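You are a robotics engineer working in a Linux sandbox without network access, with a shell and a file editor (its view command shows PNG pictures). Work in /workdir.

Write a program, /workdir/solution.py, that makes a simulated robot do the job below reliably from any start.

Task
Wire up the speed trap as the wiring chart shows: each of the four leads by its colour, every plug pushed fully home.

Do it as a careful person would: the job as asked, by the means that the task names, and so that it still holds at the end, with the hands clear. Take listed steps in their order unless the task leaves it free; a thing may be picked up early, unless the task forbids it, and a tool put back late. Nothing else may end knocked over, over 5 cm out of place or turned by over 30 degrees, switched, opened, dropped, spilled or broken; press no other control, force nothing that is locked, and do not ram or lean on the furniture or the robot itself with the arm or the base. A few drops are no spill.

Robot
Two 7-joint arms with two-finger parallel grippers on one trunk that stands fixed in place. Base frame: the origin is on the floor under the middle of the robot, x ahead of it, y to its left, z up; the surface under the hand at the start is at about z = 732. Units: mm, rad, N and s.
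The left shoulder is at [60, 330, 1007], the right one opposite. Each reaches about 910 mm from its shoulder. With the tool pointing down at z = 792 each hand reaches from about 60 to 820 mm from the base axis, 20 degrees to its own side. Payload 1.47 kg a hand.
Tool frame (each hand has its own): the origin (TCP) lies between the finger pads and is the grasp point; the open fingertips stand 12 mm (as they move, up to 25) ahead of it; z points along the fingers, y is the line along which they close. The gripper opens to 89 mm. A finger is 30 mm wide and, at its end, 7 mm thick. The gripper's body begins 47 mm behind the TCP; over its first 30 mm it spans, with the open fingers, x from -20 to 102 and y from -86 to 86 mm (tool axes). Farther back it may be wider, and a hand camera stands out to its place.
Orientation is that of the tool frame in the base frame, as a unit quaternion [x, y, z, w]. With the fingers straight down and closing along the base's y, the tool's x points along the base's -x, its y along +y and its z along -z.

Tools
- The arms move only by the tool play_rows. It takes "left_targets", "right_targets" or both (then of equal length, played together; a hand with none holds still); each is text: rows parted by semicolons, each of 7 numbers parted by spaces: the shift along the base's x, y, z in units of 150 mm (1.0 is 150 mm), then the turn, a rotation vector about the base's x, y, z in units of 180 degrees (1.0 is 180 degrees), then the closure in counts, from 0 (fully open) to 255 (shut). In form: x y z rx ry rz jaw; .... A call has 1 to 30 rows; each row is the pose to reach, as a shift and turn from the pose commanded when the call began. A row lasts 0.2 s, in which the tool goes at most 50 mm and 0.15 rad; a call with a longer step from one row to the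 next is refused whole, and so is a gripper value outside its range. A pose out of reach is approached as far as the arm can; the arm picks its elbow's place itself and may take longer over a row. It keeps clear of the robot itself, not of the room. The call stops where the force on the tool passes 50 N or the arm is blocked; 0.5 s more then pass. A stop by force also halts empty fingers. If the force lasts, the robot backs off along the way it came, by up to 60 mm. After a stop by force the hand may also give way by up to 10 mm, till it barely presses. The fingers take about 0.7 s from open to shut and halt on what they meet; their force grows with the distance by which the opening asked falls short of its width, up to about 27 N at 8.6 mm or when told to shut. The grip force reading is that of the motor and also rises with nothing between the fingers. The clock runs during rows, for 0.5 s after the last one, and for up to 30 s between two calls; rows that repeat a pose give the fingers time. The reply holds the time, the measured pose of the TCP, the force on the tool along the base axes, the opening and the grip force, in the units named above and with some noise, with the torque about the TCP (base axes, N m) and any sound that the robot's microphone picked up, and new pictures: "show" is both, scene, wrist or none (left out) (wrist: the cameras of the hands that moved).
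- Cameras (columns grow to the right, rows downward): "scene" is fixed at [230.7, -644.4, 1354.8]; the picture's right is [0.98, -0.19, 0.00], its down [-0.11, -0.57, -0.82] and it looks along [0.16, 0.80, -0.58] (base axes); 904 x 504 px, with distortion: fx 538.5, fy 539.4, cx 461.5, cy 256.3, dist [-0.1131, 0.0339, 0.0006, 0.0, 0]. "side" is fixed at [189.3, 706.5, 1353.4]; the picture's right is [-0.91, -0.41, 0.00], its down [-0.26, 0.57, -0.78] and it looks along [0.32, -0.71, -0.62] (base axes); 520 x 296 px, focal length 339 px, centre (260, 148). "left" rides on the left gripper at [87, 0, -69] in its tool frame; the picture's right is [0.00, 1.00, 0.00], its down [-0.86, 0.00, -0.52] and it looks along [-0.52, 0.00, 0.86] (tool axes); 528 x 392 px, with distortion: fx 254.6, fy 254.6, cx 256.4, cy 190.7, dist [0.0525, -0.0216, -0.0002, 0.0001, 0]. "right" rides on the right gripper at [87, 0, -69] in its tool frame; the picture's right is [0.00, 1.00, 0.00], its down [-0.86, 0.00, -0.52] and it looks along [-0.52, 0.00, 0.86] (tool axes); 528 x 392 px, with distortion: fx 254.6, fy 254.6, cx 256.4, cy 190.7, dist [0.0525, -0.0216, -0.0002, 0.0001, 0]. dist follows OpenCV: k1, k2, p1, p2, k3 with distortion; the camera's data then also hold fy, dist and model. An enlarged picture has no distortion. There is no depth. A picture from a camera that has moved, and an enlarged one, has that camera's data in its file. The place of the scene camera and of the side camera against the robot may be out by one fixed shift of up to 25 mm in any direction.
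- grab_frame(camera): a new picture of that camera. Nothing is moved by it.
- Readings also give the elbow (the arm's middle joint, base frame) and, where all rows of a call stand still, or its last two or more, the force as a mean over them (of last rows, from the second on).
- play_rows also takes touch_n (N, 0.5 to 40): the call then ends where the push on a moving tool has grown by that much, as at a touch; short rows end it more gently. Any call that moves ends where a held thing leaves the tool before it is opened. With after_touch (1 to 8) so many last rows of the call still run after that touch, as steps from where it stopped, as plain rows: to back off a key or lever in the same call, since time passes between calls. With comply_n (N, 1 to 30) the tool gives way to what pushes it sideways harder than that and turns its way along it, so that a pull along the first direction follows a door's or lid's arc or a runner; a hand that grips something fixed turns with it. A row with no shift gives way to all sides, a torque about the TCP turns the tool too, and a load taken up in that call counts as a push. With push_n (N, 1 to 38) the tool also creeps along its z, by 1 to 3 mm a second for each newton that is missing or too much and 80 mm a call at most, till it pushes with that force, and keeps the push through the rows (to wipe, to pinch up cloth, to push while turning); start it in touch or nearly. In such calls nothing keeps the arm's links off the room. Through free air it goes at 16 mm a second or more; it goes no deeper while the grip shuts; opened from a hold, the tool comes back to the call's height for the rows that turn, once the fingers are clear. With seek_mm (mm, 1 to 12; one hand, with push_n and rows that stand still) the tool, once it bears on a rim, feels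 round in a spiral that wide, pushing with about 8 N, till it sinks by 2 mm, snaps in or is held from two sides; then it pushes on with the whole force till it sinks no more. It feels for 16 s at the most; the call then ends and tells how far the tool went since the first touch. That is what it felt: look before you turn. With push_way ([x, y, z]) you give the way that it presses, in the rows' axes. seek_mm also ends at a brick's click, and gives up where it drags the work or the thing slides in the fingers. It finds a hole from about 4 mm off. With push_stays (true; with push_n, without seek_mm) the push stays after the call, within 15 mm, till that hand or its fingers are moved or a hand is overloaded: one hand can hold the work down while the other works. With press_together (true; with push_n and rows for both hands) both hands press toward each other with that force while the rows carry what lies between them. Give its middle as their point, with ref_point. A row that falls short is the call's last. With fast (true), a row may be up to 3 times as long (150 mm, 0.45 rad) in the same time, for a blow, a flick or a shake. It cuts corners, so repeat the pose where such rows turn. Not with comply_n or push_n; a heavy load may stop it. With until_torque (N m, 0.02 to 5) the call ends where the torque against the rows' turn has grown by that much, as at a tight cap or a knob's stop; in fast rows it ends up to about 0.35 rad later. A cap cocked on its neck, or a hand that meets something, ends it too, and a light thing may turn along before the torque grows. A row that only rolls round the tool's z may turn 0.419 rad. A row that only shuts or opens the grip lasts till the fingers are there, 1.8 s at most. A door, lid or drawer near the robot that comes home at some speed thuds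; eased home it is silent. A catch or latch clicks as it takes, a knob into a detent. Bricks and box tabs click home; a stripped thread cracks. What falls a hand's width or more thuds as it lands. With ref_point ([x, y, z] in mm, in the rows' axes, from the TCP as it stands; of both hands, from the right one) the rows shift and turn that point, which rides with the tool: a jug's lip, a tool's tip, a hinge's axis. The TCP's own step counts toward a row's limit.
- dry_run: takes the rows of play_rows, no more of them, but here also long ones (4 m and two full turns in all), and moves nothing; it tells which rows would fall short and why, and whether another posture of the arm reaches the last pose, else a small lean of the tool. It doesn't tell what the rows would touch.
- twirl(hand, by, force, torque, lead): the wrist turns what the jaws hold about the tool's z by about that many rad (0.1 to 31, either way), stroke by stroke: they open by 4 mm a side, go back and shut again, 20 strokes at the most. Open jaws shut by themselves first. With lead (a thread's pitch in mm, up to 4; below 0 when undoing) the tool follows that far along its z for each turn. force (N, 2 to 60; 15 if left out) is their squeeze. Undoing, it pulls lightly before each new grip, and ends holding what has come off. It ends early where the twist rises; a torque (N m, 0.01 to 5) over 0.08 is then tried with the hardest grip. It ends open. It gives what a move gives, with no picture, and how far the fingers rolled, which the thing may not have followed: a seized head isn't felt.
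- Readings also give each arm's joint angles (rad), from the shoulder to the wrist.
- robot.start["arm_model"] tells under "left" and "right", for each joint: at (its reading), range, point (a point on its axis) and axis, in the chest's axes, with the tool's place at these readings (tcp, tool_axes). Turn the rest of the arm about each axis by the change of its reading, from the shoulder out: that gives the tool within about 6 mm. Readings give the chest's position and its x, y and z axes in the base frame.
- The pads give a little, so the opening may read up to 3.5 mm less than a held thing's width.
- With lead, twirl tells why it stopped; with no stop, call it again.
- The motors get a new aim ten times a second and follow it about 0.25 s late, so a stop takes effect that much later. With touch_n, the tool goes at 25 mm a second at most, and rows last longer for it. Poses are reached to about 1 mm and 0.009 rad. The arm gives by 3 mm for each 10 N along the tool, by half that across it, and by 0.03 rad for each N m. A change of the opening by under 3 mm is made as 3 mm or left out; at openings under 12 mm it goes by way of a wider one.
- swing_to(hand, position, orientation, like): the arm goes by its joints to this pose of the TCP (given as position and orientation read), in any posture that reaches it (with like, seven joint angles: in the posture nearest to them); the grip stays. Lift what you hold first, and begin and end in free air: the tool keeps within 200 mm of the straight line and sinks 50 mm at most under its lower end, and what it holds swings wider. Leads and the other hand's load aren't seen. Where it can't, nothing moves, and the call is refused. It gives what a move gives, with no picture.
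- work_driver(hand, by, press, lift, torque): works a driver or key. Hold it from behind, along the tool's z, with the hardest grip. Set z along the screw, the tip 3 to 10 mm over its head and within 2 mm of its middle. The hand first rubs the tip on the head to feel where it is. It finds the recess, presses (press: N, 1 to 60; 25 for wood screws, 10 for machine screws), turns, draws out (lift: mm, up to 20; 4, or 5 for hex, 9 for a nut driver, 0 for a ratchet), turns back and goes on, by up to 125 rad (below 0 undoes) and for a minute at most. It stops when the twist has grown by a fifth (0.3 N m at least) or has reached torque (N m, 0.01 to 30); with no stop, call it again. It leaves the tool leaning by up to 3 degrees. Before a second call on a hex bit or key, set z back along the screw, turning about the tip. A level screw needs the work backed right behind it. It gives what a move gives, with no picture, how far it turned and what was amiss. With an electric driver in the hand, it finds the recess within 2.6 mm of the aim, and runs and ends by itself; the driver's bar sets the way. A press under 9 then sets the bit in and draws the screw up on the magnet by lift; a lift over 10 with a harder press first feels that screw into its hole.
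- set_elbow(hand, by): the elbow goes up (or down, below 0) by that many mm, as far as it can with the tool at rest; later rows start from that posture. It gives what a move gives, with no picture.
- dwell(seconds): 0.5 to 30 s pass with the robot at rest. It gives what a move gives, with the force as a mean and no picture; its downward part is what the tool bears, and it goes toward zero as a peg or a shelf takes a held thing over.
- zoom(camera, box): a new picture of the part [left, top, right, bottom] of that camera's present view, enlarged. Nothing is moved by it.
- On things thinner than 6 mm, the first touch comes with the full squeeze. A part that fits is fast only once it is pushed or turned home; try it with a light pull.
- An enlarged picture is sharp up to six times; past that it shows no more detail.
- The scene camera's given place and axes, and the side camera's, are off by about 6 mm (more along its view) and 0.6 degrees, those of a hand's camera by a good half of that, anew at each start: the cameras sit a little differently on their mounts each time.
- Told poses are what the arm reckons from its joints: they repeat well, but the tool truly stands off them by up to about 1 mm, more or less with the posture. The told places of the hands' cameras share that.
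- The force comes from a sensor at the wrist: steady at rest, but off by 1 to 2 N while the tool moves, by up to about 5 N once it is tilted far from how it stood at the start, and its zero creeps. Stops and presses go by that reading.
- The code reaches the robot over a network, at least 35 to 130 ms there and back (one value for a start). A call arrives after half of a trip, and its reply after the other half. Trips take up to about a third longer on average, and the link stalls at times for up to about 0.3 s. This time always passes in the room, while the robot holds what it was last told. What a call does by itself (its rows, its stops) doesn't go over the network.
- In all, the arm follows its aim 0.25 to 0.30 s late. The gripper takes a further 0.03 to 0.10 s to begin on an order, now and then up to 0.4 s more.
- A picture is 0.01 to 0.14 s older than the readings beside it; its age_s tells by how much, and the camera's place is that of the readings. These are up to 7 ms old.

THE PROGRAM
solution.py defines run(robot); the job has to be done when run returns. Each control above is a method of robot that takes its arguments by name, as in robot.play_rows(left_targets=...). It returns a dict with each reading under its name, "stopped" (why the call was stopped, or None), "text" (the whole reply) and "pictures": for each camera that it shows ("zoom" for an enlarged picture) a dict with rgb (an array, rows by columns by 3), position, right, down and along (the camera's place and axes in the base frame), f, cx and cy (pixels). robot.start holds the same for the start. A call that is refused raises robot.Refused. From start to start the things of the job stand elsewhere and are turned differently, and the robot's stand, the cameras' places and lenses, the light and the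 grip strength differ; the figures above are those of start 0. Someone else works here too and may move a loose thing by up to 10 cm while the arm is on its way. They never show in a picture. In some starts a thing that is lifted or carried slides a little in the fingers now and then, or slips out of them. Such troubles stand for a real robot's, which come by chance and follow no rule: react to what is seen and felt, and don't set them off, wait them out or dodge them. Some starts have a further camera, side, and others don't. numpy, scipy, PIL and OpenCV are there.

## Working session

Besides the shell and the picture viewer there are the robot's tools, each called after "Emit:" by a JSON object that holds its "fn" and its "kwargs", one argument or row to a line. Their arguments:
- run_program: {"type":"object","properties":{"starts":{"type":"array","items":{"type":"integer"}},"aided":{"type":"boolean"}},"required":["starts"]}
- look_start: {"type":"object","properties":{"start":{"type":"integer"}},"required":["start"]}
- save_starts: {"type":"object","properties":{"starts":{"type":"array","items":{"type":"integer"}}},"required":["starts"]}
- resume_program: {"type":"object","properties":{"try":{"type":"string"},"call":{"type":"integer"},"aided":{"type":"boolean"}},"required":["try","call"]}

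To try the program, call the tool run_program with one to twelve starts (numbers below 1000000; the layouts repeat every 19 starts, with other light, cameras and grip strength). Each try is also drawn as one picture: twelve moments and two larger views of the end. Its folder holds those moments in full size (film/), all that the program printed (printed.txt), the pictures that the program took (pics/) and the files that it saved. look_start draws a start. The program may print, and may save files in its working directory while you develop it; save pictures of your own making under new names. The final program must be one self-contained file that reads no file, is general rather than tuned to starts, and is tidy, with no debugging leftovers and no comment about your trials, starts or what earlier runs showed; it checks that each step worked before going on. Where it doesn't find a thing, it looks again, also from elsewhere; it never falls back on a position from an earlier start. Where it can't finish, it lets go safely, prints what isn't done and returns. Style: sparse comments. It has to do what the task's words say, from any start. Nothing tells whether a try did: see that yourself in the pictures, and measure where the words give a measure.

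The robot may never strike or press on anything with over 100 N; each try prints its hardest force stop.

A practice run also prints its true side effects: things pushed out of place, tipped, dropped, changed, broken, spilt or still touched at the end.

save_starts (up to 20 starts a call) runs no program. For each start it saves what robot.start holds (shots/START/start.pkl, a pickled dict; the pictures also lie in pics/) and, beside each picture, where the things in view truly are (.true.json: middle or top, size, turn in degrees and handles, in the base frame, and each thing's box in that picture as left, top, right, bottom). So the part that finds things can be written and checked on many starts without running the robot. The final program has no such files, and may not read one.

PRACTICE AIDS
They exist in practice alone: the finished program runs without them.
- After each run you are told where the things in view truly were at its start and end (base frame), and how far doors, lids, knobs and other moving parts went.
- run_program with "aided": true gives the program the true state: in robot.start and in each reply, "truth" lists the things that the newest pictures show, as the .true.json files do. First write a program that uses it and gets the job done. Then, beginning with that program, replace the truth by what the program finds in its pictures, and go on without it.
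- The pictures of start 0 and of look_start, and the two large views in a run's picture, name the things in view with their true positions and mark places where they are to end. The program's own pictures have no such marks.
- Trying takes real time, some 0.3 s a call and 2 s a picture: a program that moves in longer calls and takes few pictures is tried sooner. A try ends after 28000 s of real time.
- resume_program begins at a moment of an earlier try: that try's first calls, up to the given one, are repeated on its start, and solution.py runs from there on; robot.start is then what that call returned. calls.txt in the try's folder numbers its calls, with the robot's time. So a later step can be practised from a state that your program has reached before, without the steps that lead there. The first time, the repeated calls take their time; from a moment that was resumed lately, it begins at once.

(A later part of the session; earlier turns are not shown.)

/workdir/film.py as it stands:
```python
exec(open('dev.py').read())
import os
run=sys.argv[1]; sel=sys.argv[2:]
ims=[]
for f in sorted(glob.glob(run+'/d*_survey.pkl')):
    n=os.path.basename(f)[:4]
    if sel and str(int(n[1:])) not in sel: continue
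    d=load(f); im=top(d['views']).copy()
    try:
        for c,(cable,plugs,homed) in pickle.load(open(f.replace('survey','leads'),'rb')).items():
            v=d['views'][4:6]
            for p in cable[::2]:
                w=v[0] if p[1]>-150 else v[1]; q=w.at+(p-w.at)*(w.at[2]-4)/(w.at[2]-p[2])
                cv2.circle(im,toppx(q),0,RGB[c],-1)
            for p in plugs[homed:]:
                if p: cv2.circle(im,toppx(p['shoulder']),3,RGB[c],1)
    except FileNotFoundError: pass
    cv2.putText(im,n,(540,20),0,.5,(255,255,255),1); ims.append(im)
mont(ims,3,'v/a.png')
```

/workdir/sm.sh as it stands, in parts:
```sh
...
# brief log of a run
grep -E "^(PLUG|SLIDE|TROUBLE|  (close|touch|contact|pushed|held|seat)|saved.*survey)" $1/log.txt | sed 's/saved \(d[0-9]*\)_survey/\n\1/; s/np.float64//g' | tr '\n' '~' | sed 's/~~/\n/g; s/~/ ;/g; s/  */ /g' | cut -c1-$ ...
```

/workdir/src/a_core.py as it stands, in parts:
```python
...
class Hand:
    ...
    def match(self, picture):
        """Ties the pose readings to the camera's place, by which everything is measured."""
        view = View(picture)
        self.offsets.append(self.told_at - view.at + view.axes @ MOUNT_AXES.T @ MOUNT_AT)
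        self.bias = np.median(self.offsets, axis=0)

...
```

Emit:
{"fn": "run_program", "kwargs": {
  "starts": [0,1,2,9,10,12,14,16,17,18]
}}

```text
start 0: the program ran to its end; ended at 497 s after 339 calls; force stops 0; side effects: none; picture: runs/012_start0/film.png
truly, at the start (base frame, mm): yellow lead middle [226.0, 54.0, 735.0]; yellow plug middle [222.0, 282.0, 738.0], turned 8.0 degrees; yellow plug middle [231.0, -174.0, 738.0], turned 20.0 degrees; blue lead middle [354.0, 22.0, 735.0]; blue plug middle [330.0, 257.0, 738.0], turned 11.0 degrees; blue plug middle [378.0, -213.0, 738.0], turned 12.0 degrees; red lead middle [324.0, 23.0, 735.0]; red plug middle [318.0, 178.0, 738.0], turned 177.0 degrees; red plug middle [331.0, -133.0, 738.0], turned 107.0 degrees; black lead middle [414.0, 101.0, 735.0]; black plug middle [434.0, 255.0, 738.0], turned 145.0 degrees; black plug middle [393.0, -54.0, 738.0], turned 19.0 degrees
truly, at the end (base frame, mm): yellow lead middle [350.0, 1.0, 749.0]; yellow plug middle [458.0, 122.0, 768.0], turned -123.0 degrees; yellow plug middle [458.0, -118.0, 768.0], turned -92.0 degrees; blue lead middle [353.0, -59.0, 748.0]; blue plug middle [458.0, 80.0, 768.0], turned -90.0 degrees; blue plug middle [458.0, -198.0, 768.0], turned -87.0 degrees; red lead middle [372.0, 1.0, 754.0]; red plug middle [456.0, 38.0, 768.0], turned -96.0 degrees; red plug middle [456.0, -43.0, 768.0], turned 69.0 degrees; black lead middle [372.0, 235.0, 759.0]; black plug middle [456.0, 280.0, 768.0], turned -90.0 degrees; black plug middle [456.0, 206.0, 768.0], turned -16.0 degrees; new coil middle [360.0, -400.0, 755.0], turned -82.0 degrees; clamp nut middle [464.0, -620.0, 804.0], turned -90.0 degrees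; scrap tray middle [500.0, -400.0, 746.0], turned -90.0 degrees; clamp bridge middle [510.0, -620.0, 802.0], turned -90.0 degrees
[]

start 1: the program ran to its end; ended at 564 s after 381 calls; force stops 0; side effects: none; picture: runs/012_start1/film.png
truly, at the start (base frame, mm): yellow lead middle [357.0, -32.0, 735.0]; yellow plug middle [329.0, 193.0, 738.0], turned 17.0 degrees; yellow plug middle [345.0, -257.0, 738.0], turned 0.0 degrees; blue lead middle [413.0, -122.0, 735.0]; blue plug middle [408.0, 113.0, 738.0], turned 9.0 degrees; blue plug middle [418.0, -359.0, 738.0], turned 44.0 degrees; red lead middle [335.0, -114.0, 735.0]; red plug middle [337.0, 42.0, 738.0], turned 13.0 degrees; red plug middle [329.0, -270.0, 738.0], turned 172.0 degrees; black lead middle [374.0, 98.0, 735.0]; black plug middle [394.0, 252.0, 738.0], turned 172.0 degrees; black plug middle [354.0, -56.0, 738.0], turned -11.0 degrees; new coil middle [360.0, -450.0, 755.0], turned -82.0 degrees; scrap tray middle [500.0, -450.0, 746.0], turned -90.0 degrees; wiring chart middle [785.0, -8.0, 923.0], turned -90.0 degrees
truly, at the end (base frame, mm): yellow lead middle [351.0, -49.0, 749.0]; yellow plug middle [458.0, 72.0, 768.0], turned -93.0 degrees; yellow plug middle [458.0, -168.0, 768.0], turned -92.0 degrees; blue lead middle [354.0, -111.0, 748.0]; blue plug middle [458.0, 30.0, 768.0], turned -92.0 degrees; blue plug middle [458.0, -248.0, 768.0], turned -98.0 degrees; red lead middle [371.0, -54.0, 762.0]; red plug middle [456.0, -12.0, 768.0], turned 90.0 degrees; red plug middle [456.0, -93.0, 768.0], turned 91.0 degrees; black lead middle [375.0, 206.0, 755.0]; black plug middle [455.0, 230.0, 768.0], turned 95.0 degrees; black plug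 middle [456.0, 156.0, 768.0], turned -77.0 degrees; new coil middle [360.0, -450.0, 755.0], turned -82.0 degrees; scrap tray middle [500.0, -450.0, 746.0], turned -90.0 degrees; clamp nut middle [464.0, -670.0, 804.0], turned -90.0 degrees; clamp bridge middle [510.0, -670.0, 802.0], turned -90.0 degrees
[]

start 2: the program ran to its end; ended at 668 s after 411 calls; force stops 0; side effects: none; picture: runs/012_start2/film.png
truly, at the start (base frame, mm): yellow lead middle [417.0, -201.0, 734.0]; yellow plug middle [460.0, 23.0, 738.0], turned 172.0 degrees; yellow plug middle [376.0, -426.0, 736.0], turned -5.0 degrees; blue lead middle [395.0, -182.0, 736.0]; blue plug middle [381.0, 54.0, 738.0], turned 5.0 degrees; blue plug middle [413.0, -418.0, 737.0], turned -149.0 degrees; red lead middle [406.0, -193.0, 736.0]; red plug middle [343.0, -53.0, 738.0], turned 30.0 degrees; red plug middle [445.0, -343.0, 738.0], turned -171.0 degrees; black lead middle [384.0, -10.0, 735.0]; black plug middle [333.0, 136.0, 738.0], turned 180.0 degrees; black plug middle [435.0, -158.0, 738.0], turned 12.0 degrees; new coil middle [410.0, -550.0, 755.0], turned -82.0 degrees; scrap tray middle [550.0, -550.0, 746.0], turned -90.0 degrees
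truly, at the end (base frame, mm): yellow lead middle [402.0, -150.0, 749.0]; yellow plug middle [508.0, -28.0, 768.0], turned -91.0 degrees; yellow plug middle [508.0, -268.0, 768.0], turned 91.0 degrees; blue lead middle [403.0, -205.0, 748.0]; blue plug middle [508.0, -70.0, 768.0], turned -90.0 degrees; blue plug middle [508.0, -348.0, 768.0], turned 90.0 degrees; red lead middle [422.0, -149.0, 755.0]; red plug middle [506.0, -112.0, 768.0], turned -91.0 degrees; red plug middle [506.0, -193.0, 768.0], turned -87.0 degrees; black lead middle [424.0, 79.0, 752.0]; black plug middle [505.0, 130.0, 768.0], turned -78.0 degrees; black plug middle [506.0, 56.0, 768.0], turned -91.0 degrees; new coil middle [410.0, -550.0, 755.0], turned -82.0 degrees; scrap tray middle [550.0, -550.0, 746.0], turned -90.0 degrees; clamp nut middle [514.0, -770.0, 804.0], turned -90.0 degrees
[]

start 9: the program ran to its end; ended at 952 s after 579 calls; force stops 0; side effects: none; picture: runs/012_start9/film.png
truly, at the start (base frame, mm): yellow lead middle [364.0, -123.0, 735.0]; yellow plug middle [394.0, 99.0, 738.0], turned 176.0 degrees; yellow plug middle [331.0, -347.0, 738.0], turned -13.0 degrees; blue lead middle [365.0, -63.0, 735.0]; blue plug middle [316.0, 167.0, 738.0], turned 15.0 degrees; blue plug middle [415.0, -294.0, 738.0], turned 162.0 degrees; red lead middle [363.0, -94.0, 736.0]; red plug middle [444.0, 37.0, 738.0], turned 150.0 degrees; red plug middle [320.0, -239.0, 738.0], turned 0.0 degrees; black lead middle [413.0, 23.0, 736.0]; black plug middle [438.0, 177.0, 738.0], turned -10.0 degrees; black plug middle [403.0, -132.0, 738.0], turned 178.0 degrees; new coil middle [360.0, -450.0, 755.0], turned -82.0 degrees; wiring chart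 middle [782.0, -14.0, 923.0], turned -89.0 degrees; scrap tray middle [500.0, -450.0, 746.0], turned -90.0 degrees
truly, at the end (base frame, mm): yellow lead middle [300.0, -74.0, 740.0]; yellow plug middle [319.0, 106.0, 738.0], turned -35.0 degrees; yellow plug middle [458.0, -168.0, 768.0], turned -91.0 degrees; blue lead middle [350.0, -107.0, 743.0]; blue plug middle [458.0, 30.0, 768.0], turned -94.0 degrees; blue plug middle [418.0, -309.0, 738.0], turned -150.0 degrees; red lead middle [371.0, -57.0, 763.0]; red plug middle [456.0, -12.0, 768.0], turned -76.0 degrees; red plug middle [456.0, -93.0, 768.0], turned 94.0 degrees; black lead middle [322.0, 188.0, 745.0]; black plug middle [456.0, 230.0, 768.0], turned -90.0 degrees; black plug middle [288.0, 107.0, 740.0], turned -122.0 degrees; new coil middle [360.0, -450.0, 755.0], turned -82.0 degrees; scrap tray middle [500.0, -450.0, 746.0], turned -90.0 degrees; clamp nut middle [464.0, -670.0, 804.0], turned -90.0 degrees; clamp bridge middle [510.0, -670.0, 802.0], turned -90.0 degrees
['timer POWER', 'timer START', 'trap GATE B']

start 10: the program ran to its end; ended at 576 s after 377 calls; force stops 0; side effects: none; picture: runs/012_start10/film.png
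truly, at the start (base frame, mm): yellow lead middle [345.0, -73.0, 735.0]; yellow plug middle [356.0, 155.0, 738.0], turned 6.0 degrees; yellow plug middle [334.0, -301.0, 738.0], turned 17.0 degrees; blue lead middle [275.0, -72.0, 735.0]; blue plug middle [292.0, 163.0, 738.0], turned 4.0 degrees; blue plug middle [258.0, -308.0, 738.0], turned 13.0 degrees; red lead middle [422.0, -20.0, 735.0]; red plug middle [430.0, 135.0, 738.0], turned 172.0 degrees; red plug middle [413.0, -176.0, 738.0], turned 98.0 degrees; black lead middle [396.0, 85.0, 735.0]; black plug middle [386.0, 240.0, 738.0], turned 157.0 degrees; black plug middle [407.0, -71.0, 738.0], turned 28.0 degrees; wiring chart middle [780.0, -6.0, 923.0], turned -90.0 degrees; new coil middle [360.0, -450.0, 755.0], turned -82.0 degrees; scrap tray middle [500.0, -450.0, 746.0], turned -90.0 degrees
truly, at the end (base frame, mm): yellow lead middle [351.0, -49.0, 748.0]; yellow plug middle [458.0, 72.0, 768.0], turned -94.0 degrees; yellow plug middle [458.0, -168.0, 768.0], turned -90.0 degrees; blue lead middle [353.0, -106.0, 752.0]; blue plug middle [458.0, 30.0, 768.0], turned 89.0 degrees; blue plug middle [458.0, -248.0, 768.0], turned 88.0 degrees; red lead middle [372.0, -57.0, 762.0]; red plug middle [456.0, -12.0, 768.0], turned -89.0 degrees; red plug middle [456.0, -93.0, 768.0], turned 91.0 degrees; black lead middle [377.0, 172.0, 766.0]; black plug middle [456.0, 230.0, 768.0], turned 97.0 degrees; black plug middle [456.0, 156.0, 768.0], turned -85.0 degrees; new coil middle [360.0, -450.0, 755.0], turned -82.0 degrees; scrap tray middle [500.0, -450.0, 746.0], turned -90.0 degrees; clamp nut middle [464.0, -670.0, 804.0], turned -90.0 degrees; clamp bridge middle [510.0, -670.0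, 802.0], turned -90.0 degrees
[]

start 12: the program ran to its end; ended at 497 s after 322 calls; force stops 0; side effects: none; picture: runs/012_start12/film.png
truly, at the start (base frame, mm): yellow lead middle [261.0, -46.0, 735.0]; yellow plug middle [263.0, 181.0, 738.0], turned 6.0 degrees; yellow plug middle [259.0, -275.0, 738.0], turned 18.0 degrees; blue lead middle [304.0, -170.0, 735.0]; blue plug middle [303.0, 66.0, 738.0], turned 6.0 degrees; blue plug middle [304.0, -406.0, 738.0], turned 7.0 degrees; red lead middle [416.0, -222.0, 735.0]; red plug middle [428.0, -67.0, 738.0], turned 175.0 degrees; red plug middle [405.0, -377.0, 738.0], turned 11.0 degrees; black lead middle [383.0, -36.0, 735.0]; black plug middle [369.0, 119.0, 738.0], turned 156.0 degrees; black plug middle [397.0, -191.0, 738.0], turned 54.0 degrees
truly, at the end (base frame, mm): yellow lead middle [351.0, -98.0, 748.0]; yellow plug middle [458.0, 22.0, 768.0], turned 19.0 degrees; yellow plug middle [458.0, -218.0, 768.0], turned 88.0 degrees; blue lead middle [353.0, -160.0, 748.0]; blue plug middle [458.0, -20.0, 768.0], turned -86.0 degrees; blue plug middle [458.0, -298.0, 768.0], turned 86.0 degrees; red lead middle [372.0, -99.0, 755.0]; red plug middle [456.0, -62.0, 768.0], turned -91.0 degrees; red plug middle [456.0, -143.0, 768.0], turned 87.0 degrees; black lead middle [372.0, 149.0, 754.0]; black plug middle [456.0, 180.0, 768.0], turned -167.0 degrees; black plug middle [456.0, 106.0, 768.0], turned -88.0 degrees; new coil middle [360.0, -500.0, 755.0], turned -82.0 degrees; scrap tray middle [500.0, -500.0, 746.0], turned -90.0 degrees; clamp nut middle [464.0, -720.0, 804.0], turned -90.0 degrees; clamp bridge middle [510.0, -720.0, 802.0],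 turned -90.0 degrees
[]

start 14: the program ran to its end; ended at 477 s after 307 calls; force stops 0; side effects: none; picture: runs/012_start14/film.png
truly, at the start (base frame, mm): yellow lead middle [238.0, 73.0, 735.0]; yellow plug middle [223.0, 300.0, 738.0], turned 10.0 degrees; yellow plug middle [253.0, -155.0, 738.0], turned 23.0 degrees; blue lead middle [336.0, 24.0, 735.0]; blue plug middle [301.0, 257.0, 738.0], turned 14.0 degrees; blue plug middle [372.0, -210.0, 738.0], turned 15.0 degrees; red lead middle [389.0, -73.0, 735.0]; red plug middle [335.0, 73.0, 738.0], turned -165.0 degrees; red plug middle [442.0, -219.0, 738.0], turned 118.0 degrees; black lead middle [406.0, 64.0, 735.0]; black plug middle [385.0, 218.0, 738.0], turned 161.0 degrees; black plug middle [427.0, -90.0, 738.0], turned 32.0 degrees; wiring chart middle [784.0, 40.0, 923.0], turned -90.0 degrees; new coil middle [360.0, -400.0, 755.0], turned -82.0 degrees; scrap tray middle [500.0, -400.0, 746.0], turned -90.0 degrees
truly, at the end (base frame, mm): yellow lead middle [350.0, 1.0, 749.0]; yellow plug middle [458.0, 122.0, 768.0], turned -89.0 degrees; yellow plug middle [458.0, -118.0, 768.0], turned -91.0 degrees; blue lead middle [354.0, -58.0, 748.0]; blue plug middle [458.0, 80.0, 768.0], turned -95.0 degrees; blue plug middle [458.0, -198.0, 768.0], turned -86.0 degrees; red lead middle [372.0, 1.0, 753.0]; red plug middle [456.0, 38.0, 768.0], turned -87.0 degrees; red plug middle [456.0, -43.0, 768.0], turned 93.0 degrees; black lead middle [372.0, 247.0, 755.0]; black plug middle [456.0, 280.0, 768.0], turned -151.0 degrees; black plug middle [455.0, 206.0, 769.0], turned -81.0 degrees; new coil middle [360.0, -400.0, 755.0], turned -82.0 degrees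; clamp nut middle [464.0, -620.0, 804.0], turned -90.0 degrees; scrap tray middle [500.0, -400.0, 746.0], turned -90.0 degrees; clamp bridge middle [510.0, -620.0, 802.0], turned -90.0 degrees
[]

start 16: the program ran to its end; ended at 708 s after 442 calls; force stops 0; side effects: none; picture: runs/012_start16/film.png
truly, at the start (base frame, mm): yellow lead middle [342.0, -181.0, 735.0]; yellow plug middle [332.0, 46.0, 738.0], turned 13.0 degrees; yellow plug middle [352.0, -409.0, 738.0], turned 150.0 degrees; blue lead middle [505.0, -207.0, 735.0]; blue plug middle [539.0, 26.0, 738.0], turned 12.0 degrees; blue plug middle [470.0, -440.0, 738.0], turned 4.0 degrees; red lead middle [507.0, -226.0, 737.0]; red plug middle [493.0, -71.0, 738.0], turned 6.0 degrees; red plug middle [507.0, -382.0, 738.0], turned 176.0 degrees; black lead middle [509.0, -51.0, 735.0]; black plug middle [538.0, 102.0, 738.0], turned 140.0 degrees; black plug middle [480.0, -204.0, 738.0], turned 107.0 degrees
truly, at the end (base frame, mm): yellow lead middle [451.0, -149.0, 748.0]; yellow plug middle [558.0, -28.0, 768.0], turned -104.0 degrees; yellow plug middle [558.0, -268.0, 768.0], turned -83.0 degrees; blue lead middle [453.0, -207.0, 748.0]; blue plug middle [558.0, -70.0, 768.0], turned -122.0 degrees; blue plug middle [558.0, -348.0, 768.0], turned 70.0 degrees; red lead middle [471.0, -143.0, 749.0]; red plug middle [551.0, -111.0, 767.0], turned 68.0 degrees; red plug middle [556.0, -192.0, 768.0], turned 93.0 degrees; black lead middle [477.0, 76.0, 756.0]; black plug middle [556.0, 130.0, 768.0], turned 90.0 degrees; black plug middle [556.0, 56.0, 768.0], turned -85.0 degrees; new coil middle [460.0, -550.0, 755.0], turned -82.0 degrees; scrap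 tray middle [600.0, -550.0, 746.0], turned -90.0 degrees
[]

start 17: the program ran to its end; ended at 914 s after 589 calls; force stops 0; side effects: none; picture: runs/012_start17/film.png
truly, at the start (base frame, mm): yellow lead middle [225.0, -1.0, 735.0]; yellow plug middle [223.0, 227.0, 738.0], turned 7.0 degrees; yellow plug middle [227.0, -229.0, 738.0], turned 22.0 degrees; blue lead middle [421.0, -55.0, 735.0]; blue plug middle [444.0, 180.0, 738.0], turned 1.0 degrees; blue plug middle [405.0, -290.0, 738.0], turned -1.0 degrees; red lead middle [397.0, -153.0, 738.0]; red plug middle [459.0, -10.0, 738.0], turned 160.0 degrees; red plug middle [339.0, -297.0, 738.0], turned -22.0 degrees; black lead middle [404.0, 52.0, 736.0]; black plug middle [363.0, 202.0, 738.0], turned 12.0 degrees; black plug middle [459.0, -94.0, 738.0], turned -147.0 degrees
truly, at the end (base frame, mm): yellow lead middle [353.0, -45.0, 752.0]; yellow plug middle [458.0, -168.0, 768.0], turned 89.0 degrees; blue lead middle [352.0, -105.0, 748.0]; blue plug middle [458.0, 30.0, 768.0], turned -94.0 degrees; blue plug middle [454.0, -248.0, 768.0], turned -91.0 degrees; red lead middle [385.0, -54.0, 761.0]; red plug middle [456.0, -12.0, 768.0], turned 93.0 degrees; red plug middle [455.0, -94.0, 768.0], turned -80.0 degrees; black lead middle [374.0, 200.0, 754.0]; black plug middle [456.0, 156.0, 768.0], turned -87.0 degrees; new coil middle [360.0, -450.0, 755.0], turned -82.0 degrees; scrap tray middle [500.0, -450.0, 746.0], turned -90.0 degrees; clamp nut middle [464.0, -670.0, 804.0], turned -90.0 degrees; clamp bridge middle [510.0, -670.0, 802.0], turned -90.0 degrees; burnt coil middle [510.0, -670.0, 765.0], turned -90.0 degrees; clamp nut middle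 [556.0, -670.0, 804.0], turned -90.0 degrees
[]

start 18: the program ran to its end; ended at 710 s after 617 calls; force stops 0; side effects: none; picture: runs/012_start18/film.png
truly, at the start (base frame, mm): yellow lead middle [228.0, 80.0, 735.0]; yellow plug middle [219.0, 308.0, 738.0], turned 9.0 degrees; yellow plug middle [238.0, -148.0, 738.0], turned 21.0 degrees; blue lead middle [394.0, 5.0, 737.0]; blue plug middle [442.0, 234.0, 738.0], turned -2.0 degrees; blue plug middle [344.0, -225.0, 737.0], turned -160.0 degrees; red lead middle [387.0, 32.0, 735.0]; red plug middle [343.0, 181.0, 738.0], turned -169.0 degrees; red plug middle [432.0, -118.0, 738.0], turned 27.0 degrees; black lead middle [421.0, 161.0, 735.0]; black plug middle [397.0, 314.0, 738.0], turned 32.0 degrees; black plug middle [438.0, 6.0, 738.0], turned 169.0 degrees
truly, at the end (base frame, mm): yellow lead middle [308.0, 72.0, 743.0]; yellow plug middle [222.0, 281.0, 738.0], turned 17.0 degrees; yellow plug middle [458.0, -68.0, 768.0], turned -102.0 degrees; blue lead middle [354.0, -7.0, 750.0]; blue plug middle [458.0, 130.0, 768.0], turned 92.0 degrees; blue plug middle [458.0, -148.0, 768.0], turned -90.0 degrees; red lead middle [372.0, 48.0, 753.0]; red plug middle [456.0, 88.0, 768.0], turned 111.0 degrees; red plug middle [456.0, 7.0, 768.0], turned -85.0 degrees; black lead middle [374.0, 301.0, 753.0]; black plug middle [455.0, 330.0, 768.0], turned -104.0 degrees; black plug middle [456.0, 256.0, 768.0], turned -87.0 degrees; new coil middle [360.0, -350.0, 755.0], turned -82.0 degrees; clamp nut middle [464.0, -570.0, 804.0], turned -90.0 degrees; clamp bridge middle [510.0, -570.0, 802.0], turned -90.0 degrees; burnt coil middle [510.0, -570.0, 765.0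], turned -90.0 degrees
['timer START']
```

```bash
cd /workdir && cat > sm.py <<'E'
import sys,re
# compact log: python3 sm.py runs/NNN_startS ... 
for run in sys.argv[1:]:
    print('==',run); line=''
    for l in open(run+'/log.txt'):
        l=re.sub(r'\s+',' ',l.replace('np.float64','').rstrip()) if not l.startswith('    ') else ''
        m=re.match(r'saved d(\d+)_(survey|seats)',l)
        if m:
            if line: print(line)
            line=str(int(m.group(1)))+' '
        elif re.match(r'(PLUG|SLIDE|TROUBLE|RESEAT)',l): line+=l.replace('timer ','').replace('battery ','').replace('.0,',',').replace(', 0.0]',']').replace('. ',' ')+' ;'
        elif l.startswith(' close'): line+=' z'+l.split(']')[1].split()[-1]+' s'+l.split()[-1]
        elif l.startswith(' touch'): line+=' t'+l.split()[1]
        elif l.startswith((' contact',' pushed',' held')): line+=' '+l[1]+l.split(' ',2)[2][:60]
        elif l.startswith(' seat'): line+=' '+l.split('[')[1].replace(']',' |')+';'
    print(line)
E
python3 sm.py runs/012_start{9,16,17,18}
```

```text
== runs/012_start9
1 SLIDE OUT left 8 [-38 69 28.] [[-56, -15]] ; t-0.7
2 PLUG OUT left ; z4. s1.06 t-0.2 c[-6.3 -0.5 -1.1] p[ 3.1 -0.4 -0.6] snap
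6 SLIDE POWER left 42 [-86 -69 28.] [[-65, 5], [-41, 11]] ; t2.7
7 SLIDE POWER left 30 [-130 -57 28.] [[39, 26], [14, 24]] ; t2.5
8 SLIDE POWER left 37 [-121 -13 28.] [[38, 30], [14, 24]] ; t-0.7
9 SLIDE POWER left 27 [-122 17 28.] [[28, 41], [7, 27]] ; t-0.6
10 SLIDE POWER left 16 [-127 54 28.] [[-53, 53]] ; t-0.6
11 SLIDE trap COIL right 18 [-146 -269 28.] [[-24, 14]] ; t-3.4TROUBLE the fingertips didn't land on the cable ;
12 SLIDE COIL left 6 [-51 -54 28.] [[-42, 0]] ; t-0.7
13 PLUG COIL left ; z7.3 s1.0 t-0.2 c[-10.2 -0.3 -0.8] p[ 1.2 -0.9 -0.3] snap
17 PLUG trap COIL right ; z5.4 s0.97 t-2.9 c[-9.9 -0.1 -0.6] p[ 1.5 1.1 -2.4] snap
21 SLIDE POWER left 21 [-176 143 28.] [[65, -38]] ; t-0.8
22 SLIDE POWER left 24 [-150 52 28.] [[12, 80], [0, 58]] ; t-0.8
23 SLIDE POWER left 20 [-170 166 28.] [[41, -41]] ; t-0.7
24 SLIDE POWER left 11 [-135 78 28.] [[-50, 29]] ; t-0.5
25 SLIDE POWER left 30 [-181 109 28.] [[58, 0]] ; t-0.7
26 PLUG trap GATE A right ; z6.2 s0.8 t-2.9 c[-14.9 -0.4 -0.7] p[ 1.2 0.1 -4.2] snap
30 SLIDE trap GATE B right 4 [ -66 -319 28.] [[-28, 0]] ; t-4.1TROUBLE the fingertips didn't land on the cable ;
31 SLIDE trap GATE B right 7 [ -75 -301 28.] [[-27, 7]] ; t-4.1TROUBLE the fingertips didn't land on the cable ;
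32 SLIDE trap GATE B right 14 [ -86 -277 28.] [[-36, 21]] ; t-4.2TROUBLE the fingertips didn't land on the cable ;
33 SLIDE POWER left 13 [-152 85 28.] [[-56, 15]] ; t-0.7
34 SLIDE POWER left 33 [-177 95 28.] [[56, 15]] ; t-0.8
35 SLIDE POWER left 15 [-134 82 28.] [[-58, 0]] ; t-0.5
36 SLIDE POWER left 34 [-181 92 28.] [[41, -11]] ; t-0.6
37 SLIDE POWER left 23 [-145 68 28.] [[-58, 0]] ; t0.7
38 SLIDE STOP left 11 [-222 46 28.] [[30, -30]] ; t-0.7
39 PLUG STOP left ; z5.9 s1.0 t-0.3 c[-12.1 -0.6 -1. ] p[ 1.6 -0.8 -0.3] snap
43 SLIDE START left 12 [-166 89 28.] [[-0, -95]] ; t-0.6
44  -1.3 0.1 -0.2 | 0.8; -1. 0. 0. | 0.0;  0.9 -0.5 -1.8 | 1.0; -1.2 -0.7 -2.5 | 0.94;  1. -0.6 -1.1 | 1.0; 0. 0. 0. | 0.0;  1.3 -0.3 -4.3 | 1.0; -1. 0. 0. | 0.0;
== runs/012_start16
1 SLIDE OUT left 8 [-38 96 28.] [[-41, -41]] ; t-0.8
2 PLUG POWER right ; z8. s0.86 t-0.4 c[-7.1 0.6 -0.7] p[ 4.7 1.4 -0.3] snap
6 SLIDE OUT right 47 [-55 -95 28.] [[-104, 60]] ; t-0.8
7 SLIDE OUT right 38 [-143 -26 28.] [[85, 85]] ; t-0.5
8 SLIDE OUT left 51 [-22 168 28.] [[-92, -25]] ; t4.3
9 SLIDE OUT left 17 [-22 192 28.] [[-104, -60]] ; t8.0TROUBLE the fingertips didn't land on the cable ;
10 PLUG trap COIL right ; z7.2 s1.0 t-0.2 c[-9.1 0.9 -0.8] p[ 5.4 1.1 -0.3] snap
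14 SLIDE COIL right 24 [-72 26 28.] [[-42, 0]] ; t2.5
15 SLIDE COIL left 19 [-96 42 28.] [[-27, 7]] ; t2.4
16 SLIDE COIL right 25 [-116 -12 28.] [[-45, -20], [-20, -20]] ; t-0.7
17 SLIDE COIL right 19 [-137 -12 28.] [[-25, -92]] ; t-0.7
18 PLUG COIL left ; z5.9 s1.0 t-0.5 c[-9.6 -0.4 0.2] p[ 1.4 -0.9 2.6] clock: 447.4 | left_position: [548.1, -112.9
22 PLUG OUT left ; z5.8 s1.12 t-0.3 c[-7.9 -0.4 -0.6] p[ 5.5 -0.6 -0.3] snap
26 PLUG trap GATE A right ; z6.3 s0.78 t-0.5 c[-12.7 0.7 -0.6] p[ 4.9 1.1 -0.6] snap
30 PLUG trap GATE B right ; z6.4 s1.0 t-0.2 c[-11.9 0.2 -0.8] p[ 5.1 1.2 -0.7] snap
34 PLUG START left ; z6. s1.0 t-0.3 c[-12.3 0.1 -1.2] p[ 3.6 -0.8 -0.7] snap
38 SLIDE STOP left 12 [-63 37 28.] [[-82, -48]] ; t-0.8
39 PLUG STOP left ; z6.5 s1.0 t-0.2 c[-11.3 -0.4 -0.9] p[ 3.4 -0.9 -0.7] snap
43  -1.1 0. -0.1 | 0.79; -4. 0.6 -0.2 | 0.9; 0.4 0.1 0.4 | 1.0; -3.9 0.5 -1.1 | 1.0;  0.7 -0.1 -0.5 | 1.0; -1.2 0. 0.  | 0.96;  0.6 0.3 -0.  | 1.0; -14. -5.2 0.  | 0.11;
== runs/012_start17
1 PLUG OUT left ; z8. s0.99 t1.4 c[-12.3 -0.1 -0.2] p[ 4. -0. 1.2] snap
5 SLIDE POWER left 16 [-76 17 28.] [[-25, 92]] ; t1.1
6 SLIDE POWER left 6 [-93 13 28.] [[-36, 21]] ; t1.4
7 PLUG POWER right ; z6.4 s1.23 t0.2 c[-8.9 0.2 -0.3] p[3.8 0.5 0.1] snap
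11 PLUG trap COIL right ; z5.8 s0.97 t0.3 c[-9.8 0.4 -0.3] p[5.3 0.7 0.9] snap
15 SLIDE COIL left 14 [-105 -37 28.] [[-82, -48]] ; t1.0
16 SLIDE COIL right 11 [-173 -76 28.] [[-53, -53]] ; t-0.4
17 SLIDE COIL right 18 [-213 -121 28.] [[-31, 25], [-13, 7]] ; t-0.4
18 SLIDE COIL right 14 [-233 -121 28.] [[72, -19]] ; t-0.3
19 SLIDE COIL right 15 [-208 -122 28.] [[30, 30]] ; t-0.3
20 SLIDE trap GATE A left 8 [-245 -255 28.] [[56, 15]] ; t1.3
21 PLUG trap GATE A right ; z6.8 s1.0 t-0.0 c[-11.8 0.2 -0.1] p[ 5. 0.3 -0.1] snap
25 SLIDE trap GATE B right 4 [ -66 -346 28.] [[-28, 0]] ; t-0.3
26 PLUG trap GATE B right ; z6.1 s1.0 t0.3 c[-13.5 -0.3 0.6] p[3.1 0.3 0.9] clock: 506.2 | left_position: [321.6, 440.6, 1
30 SLIDE COIL left 23 [-191 -70 28.] [[58, 0]] ; t1.1
31 SLIDE COIL left 22 [-130 -32 28.] [[15, -56]] ; t0.8
32 SLIDE COIL left 20 [-105 -67 28.] [[-41, 41]] ; t0.7
33 SLIDE COIL left 43 [-145 -46 28.] [[10, -80], [15, -56]] ; t0.7
34 SLIDE COIL right 44 [-162 -118 28.] [[92, 70], [67, 67]] ; t-0.4
35 PLUG START left ; z6.4 s1.0 t1.5 c[-14.5 -0. 0.3] p[ 2.7 -0.1 1.1] snap
39 SLIDE STOP right 24 [-78 -85 28.] [[15, 56]] ; t-0.3
40 SLIDE STOP left 10 [-58 47 28.] [[-65, -38]] ; t0.7
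41 PLUG STOP left ; z6.7 s1.0 t1.3 c[-13.3 0.2 0.2] p[ 2.6 -0.1 0.8] snap
45 TROUBLE no way to free the red plug ;
46 SLIDE COIL left 131 [-38 -69 28.] [[-41, -11]] ; t9.1TROUBLE the fingertips didn't land on the cable ;
47 SLIDE COIL right 53 [-48 -89 28.] [[-60, -104]] ; t-0.2
48 PLUG COIL right ; z7.4 s1.0 t0.1 c[-8.8 -0.1 -0.9] p[4. 0.3 0.1] snap
52  -3.6 -0.3 -1.8 | 0.89; -3.5 -0.3 1.8 | 0.89;  0. -1.1 -1.  | 1.0; -1. -0.4 -0.2 | 0.89;  0.8 -0.2 -1.1 | 1.0; -2.8 -0.7 -1.1 | 1.0; -1. -0.5 -0.5 | 1.0; -1. -0.4 0.2 | 1.0;
== runs/012_start18
1 PLUG OUT left ; z6. s1.16 t-0.3 c[-6.8 0.2 -0.5] p[ 4.9 -0. -0.2] snap
5 SLIDE POWER left 13 [-82 2 28.] [[0, 75]] ; t-1.0
6 SLIDE POWER left 11 [-114 59 28.] [[0, 58]] ; t-1.2
7 PLUG POWER right ; z6.1 s1.14 t0.4 c[-10.1 0.4 -0.3] p[1.2 0.9 0.3] snap
11 PLUG COIL left ; z4.9 s1.0 t-0.5 c[-8.8 0.4 -1. ] p[ 3.8 -0. -0.6] snap
15 SLIDE trap COIL right 7 [ -66 -235 28.] [[-36, -21]] ; t-0.1
16 PLUG trap COIL right ; z7.4 s1.0 t0.2 c[-9.8 0.2 -0.2] p[2.8 0.7 0.7] snap
20 PLUG trap GATE A right ; z6.4 s1.0 t0.3 c[-11.2 0.5 -0.2] p[ 2.2 0.8 -0.3] snap
24 PLUG trap GATE B right ; z6.9 s0.98 t0.5 c[-12. -0. 0.4] p[ 3.6 -0.1 0.8] snap
28 SLIDE STOP left 6 [-66 30 28.] [[-36, -21]] ; t-0.9
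29 PLUG STOP left ; z7.1 s1.0 t-0.3 c[-13. 0.2 -1.1] p[ 0.5 -0. -1.7] snap
33 TROUBLE no way to free the yellow plug ;
34 TROUBLE no way to free the yellow plug ;
35 TROUBLE no way to free the yellow plug ;
36 TROUBLE no way to free the yellow plug ;
37 TROUBLE no way to free the yellow plug ;
38 TROUBLE no way to free the yellow plug ;
39 TROUBLE no way to free the yellow plug ;
40 TROUBLE no way to free the yellow plug ;
41 TROUBLE no way to free the yellow plug ;
42 TROUBLE no way to free the yellow plug ;
43 TROUBLE no way to free the yellow plug ;
44 TROUBLE no way to free the yellow plug ;
45 TROUBLE no way to free the yellow plug ;
46 TROUBLE no way to free the yellow plug ;
47 TROUBLE no way to free the yellow plug ;
48 TROUBLE no way to free the yellow plug ;
49 TROUBLE no way to free the yellow plug ;
50  -3.8 0.3 -0.5 | 0.79; -1.6 0.2 -0.6 | 0.8;  0. -0.7 1.  | 1.0; -1.8 0. -1.4 | 0.94;  0.3 -1. -0.1 | 1.0;  0.3 -0.8 1.3 | 1.0;  0.3 0.2 -0.2 | 1.0; 0. 0. 0. | 0.0;
```

```bash
cd /workdir && for s in 16 17; do grep -B6 -A3 "pushed.*clock" runs/012_start$s/log.txt | sed 's/np.float64//g' | grep -v "pushed" | cut -c1-420;  grep "pushed.*clock" runs/012_start$s/log.txt | tr '|' '\n' | grep -E "stop|went|heard|torque|force"; done; grep -h adjust runs/012_start9/log.txt; python3 sm.py runs/012_start{0,1,2,10,12,14}
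```

```text
    l [-54. -84.  85.] off [ 0.4 -0.2 -0.4] 0.003 w 12.0 23.5 F [0.70005544 0.09961116 0.        ] j7 -2.264  t 434.9 
    l [-39.  -84.   55.5] off [ 0.  -0.2  0.4] 0.006 w 12.0 24.6 F [ 0.69992213 -0.1403888  -0.16      ] j7 -2.285  t 436.7 
saved d020_held
    l [-22.  -84.   55.5] off [-10.6  -0.4   0.2] 0.006 w 12.0 24.4 F [ 0.69983325 -0.30038878 -0.5       ] j7 -2.293 stopped in row 7 (left hand): the force on the tool changed by as much as was asked; the commanded pose now li t 438.7 
  contact [-9.6 -0.4  0.2]
    l [-32.6 -84.4  55.8] off [11.  -0.5  2.4] 0.163 w 12.0 24.2 F [-12.10948711   0.92672652   1.66      ] j7 -2.375 stopped in row 10 (left hand): it sank and bears again, or is held from two sides; the commanded pose is now t t 447.4 ['the left tool went since the first touch: [8.4, -0.4, 2.4]']
saved d021_home
    l [-21.6 -84.9  58.2] off [-0.  -0.1  0.1] 0.0 w 20.0 0.1 F [0.21008884 0.15988333 0.08      ] j7 -2.375  t 448.9 
    l [-22.6 -85.   88.3] off [ 0.2  0.5 -0.1] 0.0 w 20.0 0.1 F [ 0.39988885 -0.20022215  0.1       ] j7 -2.37  t 450.3 
 left_contact_force: [-1.0, 0.8, 0.4] 
 left_mean force: [-12.11, 0.92, 1.66] 
 left_ft_torque: [-0.04, 0.03, 0.0] 
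 left_finger_force: 24.2 
 right_contact_force: [0.2, -0.3, 0.0] 
 right_mean force: [0.24, -0.2, -0.06] 
 right_ft_torque: [0.06, 0.01, -0.01] 
 right_finger_force: 0.0 
 the left tool went since the first touch: [8.4, -0.4, 2.4] 
 stopped in row 10 (left hand): it sank and bears again, or is held from two sides; the commanded pose is now the measured one
    r [ -58. -320.   85.] off [-0.4  0.3 -0.4] 0.005 w 12.0 27.7 F [-0.09976253  0.20011856 -0.6       ] j7 -2.084  t 497.1 
    r [ -43.  -320.    55.5] off [-0.2 -0.  -0.1] 0.006 w 12.0 27.8 F [-0.04972696  0.23005919 -0.78      ] j7 -2.068  t 498.9 
saved d028_held
    r [ -22.  -320.    55.5] off [-14.5  -0.3   0.6] 0.006 w 12.0 27.7 F [-0.79976204  0.20094946 -0.1       ] j7 -2.077 stopped in row 7 (right hand): the force on the tool changed by as much as was asked; the commanded pose now l t 501.0 
  contact [-13.5  -0.3   0.6]
    r [ -36.5 -320.3   56.1] off [16.6  0.6  0.3] 0.153 w 12.0 28.2 F [-14.67031015  -0.25258655   1.34      ] j7 -2.176 stopped in row 10 (right hand): it sank and bears again, or is held from two sides; the commanded pose is now  t 506.2 ['the right tool went since the first touch: [16.4, 0.2, 0.4]']
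saved d029_home
    r [ -19.9 -319.7   56.4] off [-0.2  0.   0.1] 0.008 w 20.0 0.1 F [-1.48036693 -0.30824302 -0.24      ] j7 -2.178  t 508.1 
    r [ -21.1 -319.7   86.5] off [-0.4  0.2  0.1] 0.002 w 20.0 0.2 F [-0.09976253  0.20011856 -0.5       ] j7 -2.197  t 509.5 
 left_contact_force: [0.0, -0.4, 1.2] 
 left_mean force: [0.04, -0.39, 0.86] 
 left_ft_torque: [0.07, 0.0, -0.01] 
 left_finger_force: 0.1 
 right_contact_force: [0.7, -1.0, -1.8] 
 right_mean force: [-14.67, -0.27, 1.34] 
 right_ft_torque: [-0.1, -0.14, -0.02] 
 right_finger_force: 28.2 
 the right tool went since the first touch: [16.4, 0.2, 0.4] 
 stopped in row 10 (right hand): it sank and bears again, or is held from two sides; the commanded pose is now the measured one
adjust 37 [5 6 6 6 6 5 2 1] [ 2.3  -0.71  3.65 -0.66  0.29 -0.32  0.33  2.37  0.19  0.07] 0.09826155757744291
adjust 37 [5 6 6 6 6 5 2 1] [ 2.3  -0.72  3.65 -0.66  0.29 -0.32 -0.   -0.    0.    0.  ] 0.0991553838430833
adjust 32 [1 1 3 5 5 6 5 3 3] [1.54 1.71 9.47 0.36 0.43 0.28 0.23 1.45 4.41 0.08] 0.19347531941559337
adjust 34 [1 1 3 5 5 6 6 4 3] [ 1.8   1.36  9.44  0.31  0.41  0.28 -0.09  0.22 -0.24  0.02] 0.23315070379083835
== runs/012_start0
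1 PLUG POWER right ; z7.2 s1.11 t0.3 c[-7.3 -0.2 0.1] p[ 1.9 -0.6 0.7] snap
5 SLIDE OUT left 4 [-58 157 28.] [[-28, 0]] ; t1.0
6 PLUG OUT left ; z9.4 s1.16 t4.0 c[-9.6 -0.1 0.3] p[4.8 0.2 3.7] snap
10 PLUG trap COIL right ; z6.9 s1.0 t0.2 c[-9.8 -0.5 -0.5] p[ 1.8 -0.9 0.5] snap
14 SLIDE COIL left 2 [-156 21 28.] [[-11, -11]] ; t0.5
15 PLUG COIL left ; z6.5 s1.0 t1.1 c[-10. -0.2 0.2] p[ 1.9 -0.6 1.4] snap
19 PLUG trap GATE A right ; z6.5 s1.0 t0.3 c[-11.8 -0.3 -0.6] p[ 0.4 -0.4 -0.2] snap
23 PLUG trap GATE B right ; z5.4 s1.0 t0.2 c[-11.5 -0.4 -0.3] p[ 1.5 -0.6 -0.1] snap
27 SLIDE STOP left 4 [-144 43 28.] [[-14, -24]] ; t0.7
28 PLUG STOP left ; z6.1 s1.0 t1.1 c[-12.6 0.2 0.2] p[1.3 0.1 0.9] snap
32 SLIDE START right 8 [-230 65 28.] [[56, -15]] ; t-0.2
33 PLUG START left ; z6.9 s1.0 t1.2 c[-12.3 -0. 0.2] p[ 0.7 -0. 0.7] snap
37  -2.3 0.2 0.1 | 0.78; -2.3 0.2 1.  | 0.78; -0.6 0.1 -0.5 | 1.0; -2.1 0.1 0.7 | 0.96; -0.6 0.2 -0.1 | 1.0; -0.5 0.5 0.4 | 1.0; -0.4 0.1 -0.6 | 1.0; -0.1 0.1 0.2 | 1.0;
== runs/012_start1
1 PLUG OUT left ; z5.7 s1.16 t-0.1 c[-6.7 0.1 -0.6] p[4.8 0.3 0.5] snap
5 SLIDE POWER left 33 [-114 -64 28.] [[-52, 6], [-27, 7]] ; t2.4
6 SLIDE POWER left 18 [-136 -7 28.] [[85, 85]] ; t-0.5
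7 SLIDE POWER left 12 [-81 4 28.] [[-20, 20]] ; t-0.4
8 SLIDE POWER left 17 [-107 14 28.] [[0, 58]] ; t-0.6
9 PLUG trap COIL right ; z6.2 s1.0 t0.3 c[-9.3 0.1 -0.1] p[2.2 0.4 0. ] snap
13 PLUG COIL left ; z7. s1.0 t0.1 c[-10.5 0.1 -0.3] p[ 0.7 -0.7 -0.3] snap
17 PLUG POWER left ; z6.5 s1.09 t0.2 c[-10.2 -0.1 -0.7] p[ 2.9 -0.5 0.6] snap
21 PLUG trap GATE A right ; z6.5 s1.0 t0.0 c[-11.5 0.5 -0.4] p[ 1.1 0.6 -0.4] snap
25 PLUG trap GATE B right ; z6.9 s0.92 t0.2 c[-12.4 0.1 -0.9] p[ 1.6 0.3 -0.7] snap
29 SLIDE STOP left 6 [-43 5 28.] [[-41, -11]] ; t-0.4
30 PLUG STOP left ; z6.3 s1.0 t0.0 c[-12.8 -0. -0.6] p[ 0.7 -0.1 -0.3] snap
34 SLIDE START left 4 [-150 87 28.] [[-28, 0]] ; t-0.5
35 PLUG START left ; z6.7 s1.0 t0.1 c[-12.5 -0.1 -0.7] p[2.1 0.4 0. ] snap
39  -1.9 0.4 0.2 | 0.8; -1.7 0.7 -0.  | 0.8; 0.5 1.2 0.9 | 1.0; -1.6 1.1 2.  | 0.94; 0.7 1.2 1.4 | 1.0; 0.7 1.4 0.8 | 1.0; 0. 0.8 2.8 | 1.0; 0.2 0.6 0.8 | 1.0;
== runs/012_start2
1 PLUG OUT left ; z8. s1.17 t0.0 c[-8.9 -1.3 -0.8] p[ 5.4 -2.1 -0.3] snap
5 SLIDE POWER right 45 [-102 -71 28.] [[-65, 6], [-41, 11]] ; t0.6
6 SLIDE POWER right 42 [-146 -61 28.] [[52, -8], [28, 0]] ; t0.5
7 SLIDE POWER right 48 [-116 -61 28.] [[-39, 28], [-14, 24]] ; t0.3
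8 PLUG POWER right ; z6.5 s1.07 t0.8 c[-9.7 -0.7 -1.5] p[ 1.5 -0.8 -0.3] snap
12 PLUG trap COIL right ; z6.2 s1.0 t0.8 c[-10. -1. -0.5] p[ 5.5 -1.5 0.4] snap
16 PLUG COIL left ; z6.7 s1.0 t0.0 c[-10.4 -1.2 -0.5] p[-3.2 -3.9 0.3] clock: 331.6 | left_position: [494.2, -114.2TROUBLE the plug didn't go home ;
20 PLUG COIL left ; z6. s1.0 t0.1 c[-10. -0.5 -0.7] p[ 3.4 -1. 0.2] snap
24 PLUG trap GATE A right ; z3.5 s1.0 t0.7TROUBLE something lies under the fingers ;
26 PLUG trap GATE B right ; z6.1 s1.0 t0.7 c[-13.8 -0.5 -0.2] p[ 3.6 -0.8 0.6] snap
30 SLIDE trap GATE A right 8 [-151 -359 28.] [[0, 15]] ; t0.4
31 PLUG trap GATE A right ; z5.8 s1.0 t0.7 c[-14.1 0.2 0.3] p[ 4.3 -0.7 0.5] snap
35 PLUG START left ; z6.8 s1.0 t0.1 c[-12.4 -1.2 -0.6] p[ 3.5 -2.3 -0.1] snap
39 SLIDE STOP left 8 [-124 48 28.] [[-0, -58]] ; t-0.3
40 PLUG STOP left ; z5.7 s1.0 t0.1 c[-12.4 -0.9 -0.6] p[ 3.9 -1.9 -0.5] snap
44  -8.5 -0.1 -0.1 | 0.75; -1.7 0.9 0.3 | 0.8; 0. 1. 0.3 | 1.0; 0.1 0.8 1.2 | 0.87; -0.3 1. -0.6 | 1.0; -0.1 0.9 -0.6 | 1.0; 0.1 0.6 1.5 | 1.0;  0.5 0.3 -1.  | 1.0;
== runs/012_start10
1 PLUG OUT left ; z6. s1.11 t1.0 c[-8.8 0.6 -0.3] p[5.3 0.6 0.7] snap
5 SLIDE POWER left 10 [-93 -47 28.] [[-11, 11]] ; t0.1
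6 SLIDE POWER left 23 [-102 -44 28.] [[-0, -28]] ; t0.4
7 PLUG POWER right ; z7.9 s1.17 t-1.9 c[-6.5 -0.2 -2.1] p[ 6. 0.8 -2. ] snap
11 SLIDE trap COIL right 4 [ -56 -211 28.] [[-24, 14]] ; t-2.8TROUBLE the fingertips didn't land on the cable ;
12 SLIDE COIL left 6 [-41 25 28.] [[-36, -21]] ; t0.4
13 PLUG COIL left ; z6.3 s1.0 t0.8 c[-9.3 0.4 -0. ] p[ 3.3 -0.1 0.3] snap
17 PLUG trap COIL right ; z6.1 s1.0 t-1.9 c[-8.6 0.5 -1.1] p[ 3.2 0.9 -1.6] snap
21 PLUG trap GATE A right ; z5.9 s1.0 t-1.8 c[-12. 0.2 -1.3] p[ 4.8 0.4 -1.7] snap
25 SLIDE trap GATE B left 8 [-208 -339 28.] [[58, 0]] ; t0.3
26 PLUG trap GATE B right ; z6.3 s1.0 t-1.9 c[-12.3 -0. -0.5] p[ 3.3 0.8 -2.5] snap
30 PLUG STOP left ; z6.7 s1.0 t1.4 c[-11.5 0.5 -0.2] p[4.1 0.4 0.7] snap
34 SLIDE START left 6 [-116 61 28.] [[-0, -42]] ; t1.0
35 PLUG START left ; z6.9 s1.0 t1.2 c[-14.2 0.2 -0.3] p[3.5 0.1 1.1] snap
39  -10.6 0.7 0.8 | 0.62; -8.6 -0.2 0.1 | 0.81;  1.1 -0.3 -1.1 | 1.0;  0.5 -0.1 -0.3 | 0.89;  0.3 -0.6 0.3 | 1.0;  0.4 -0.3 -0.4 | 1.0;  0.7 -0. -1.  | 1.0; -2. 0. 1.7 | 1.0;
== runs/012_start12
1 PLUG OUT left ; z8.3 s1.2 t0.6 c[-8. -0.4 -0.3] p[ 5.5 -0.7 0. ] snap
5 PLUG POWER right ; z5.1 s1.18 t-1.8 c[-8.9 0.2 -1.7] p[-2.9 0.6 0.6] clock: 128.6 | left_position: [322.5, 439.0, TROUBLE the plug didn't go home ;
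9 PLUG POWER right ; z4.9 s1.17 t-1.9 c[-9.4 0.2 -1.3] p[ 3.8 1.2 -1.6] snap
13 PLUG trap COIL right ; z4.5 s0.91 t-1.9 c[-9.2 0.1 -0.3] p[ 5.4 0.2 -1.8] snap
17 PLUG COIL left ; z7. s0.94 t0.6 c[-9.2 -0.3 -0.4] p[ 3.5 -1.2 0.2] snap
21 PLUG trap GATE B right ; z6.5 s0.81 t-2.0 c[-13.9 0. -0.4] p[ 5.2 0.3 -2.8] snap
25 SLIDE trap GATE A left 6 [-210 -257 28.] [[36, 21]] ; t0.2
26 PLUG trap GATE A right ; z6.3 s1.0 t-1.9 c[-14.4 0.5 -1.1] p[ 5.3 0.1 -3.1] snap
30 PLUG START left ; z6.6 s1.0 t0.8 c[-12. -0.5 0. ] p[ 2.1 -0.8 -0.7] snap
34 PLUG STOP left ; z6.2 s1.0 t0.7 c[-12.2 -0.6 -0.2] p[ 3.6 -0.7 0.1] snap
38  -2.2 0.5 0.9 | 0.8; -2.2 0.8 0.4 | 0.81;  1.3 0.7 -0.3 | 1.0; -1.3 0.6 1.2 | 0.94; 1.3 0.6 0.1 | 1.0; 1.1 1. 0.3 | 1.0;  0.2 0.5 -0.4 | 1.0; -0.1 0.4 0.9 | 1.0;
== runs/012_start14
1 PLUG OUT left ; z8. s1.01 t0.5 c[-8.5 -0.5 -0.2] p[ 5.5 -0.4 -0.1] snap
5 PLUG POWER right ; z7.5 s0.95 t-0.2 c[-8.2 -0.2 -0.7] p[ 4.2 0.1 -0.3] snap
9 SLIDE trap COIL right 13 [ -48 -308 28.] [[-38, -65]] ; t-1.1
10 PLUG trap COIL right ; z7.5 s1.0 t0.3 c[-9.5 -0.1 -1.3] p[ 4.1 0.1 -0.8] snap
14 PLUG COIL left ; z7.2 s1.0 t0.6 c[-11. -0.2 -0.5] p[ 2.8 -0.8 -0.3] snap
18 PLUG trap GATE A right ; z7.3 s1.0 t0.5 c[-11. -0.6 -0.8] p[ 5.6 -0.1 -0.8] snap
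22 PLUG trap GATE B right ; z9.7 s1.0 t4.1 c[-13.8 0.1 -0.7] p[ 7.3 -1.1 3.1] snap
26 PLUG STOP left ; z5.4 s1.0 t0.2 c[-11.6 -0.2 0.1] p[ 4.1 -0.1 -0.1] snap
30 SLIDE START left 8 [-220 61 28.] [[41, -11]] ; t-0.2
31 PLUG START left ; z6.2 s1.0 t0.3 c[-13.8 -0.3 -0.3] p[ 3.7 -0.7 -0.2] snap
35  -2. 0.8 0.6 | 0.82; -2. 0.8 0.5 | 0.82;  0.6 -0.4 2.4 | 1.0;  0.6 0. -1.1 | 0.88;  0.2 -0.6 1.5 | 1.0;  2.8 -0.9 1.2 | 1.0;  0.4 0.3 -0.5 | 1.0; -2.1 0.5 0.8 | 1.0;
```

```bash
cd /workdir && python3 film.py runs/012_start9 6 7 8 9 10 11 21 22 23 24 25 26 && cp v/a.png v/b.png && python3 film.py runs/012_start17 15 16 17 18 19 20 30 31 32 33 34 35
```

```text
(no output)
```

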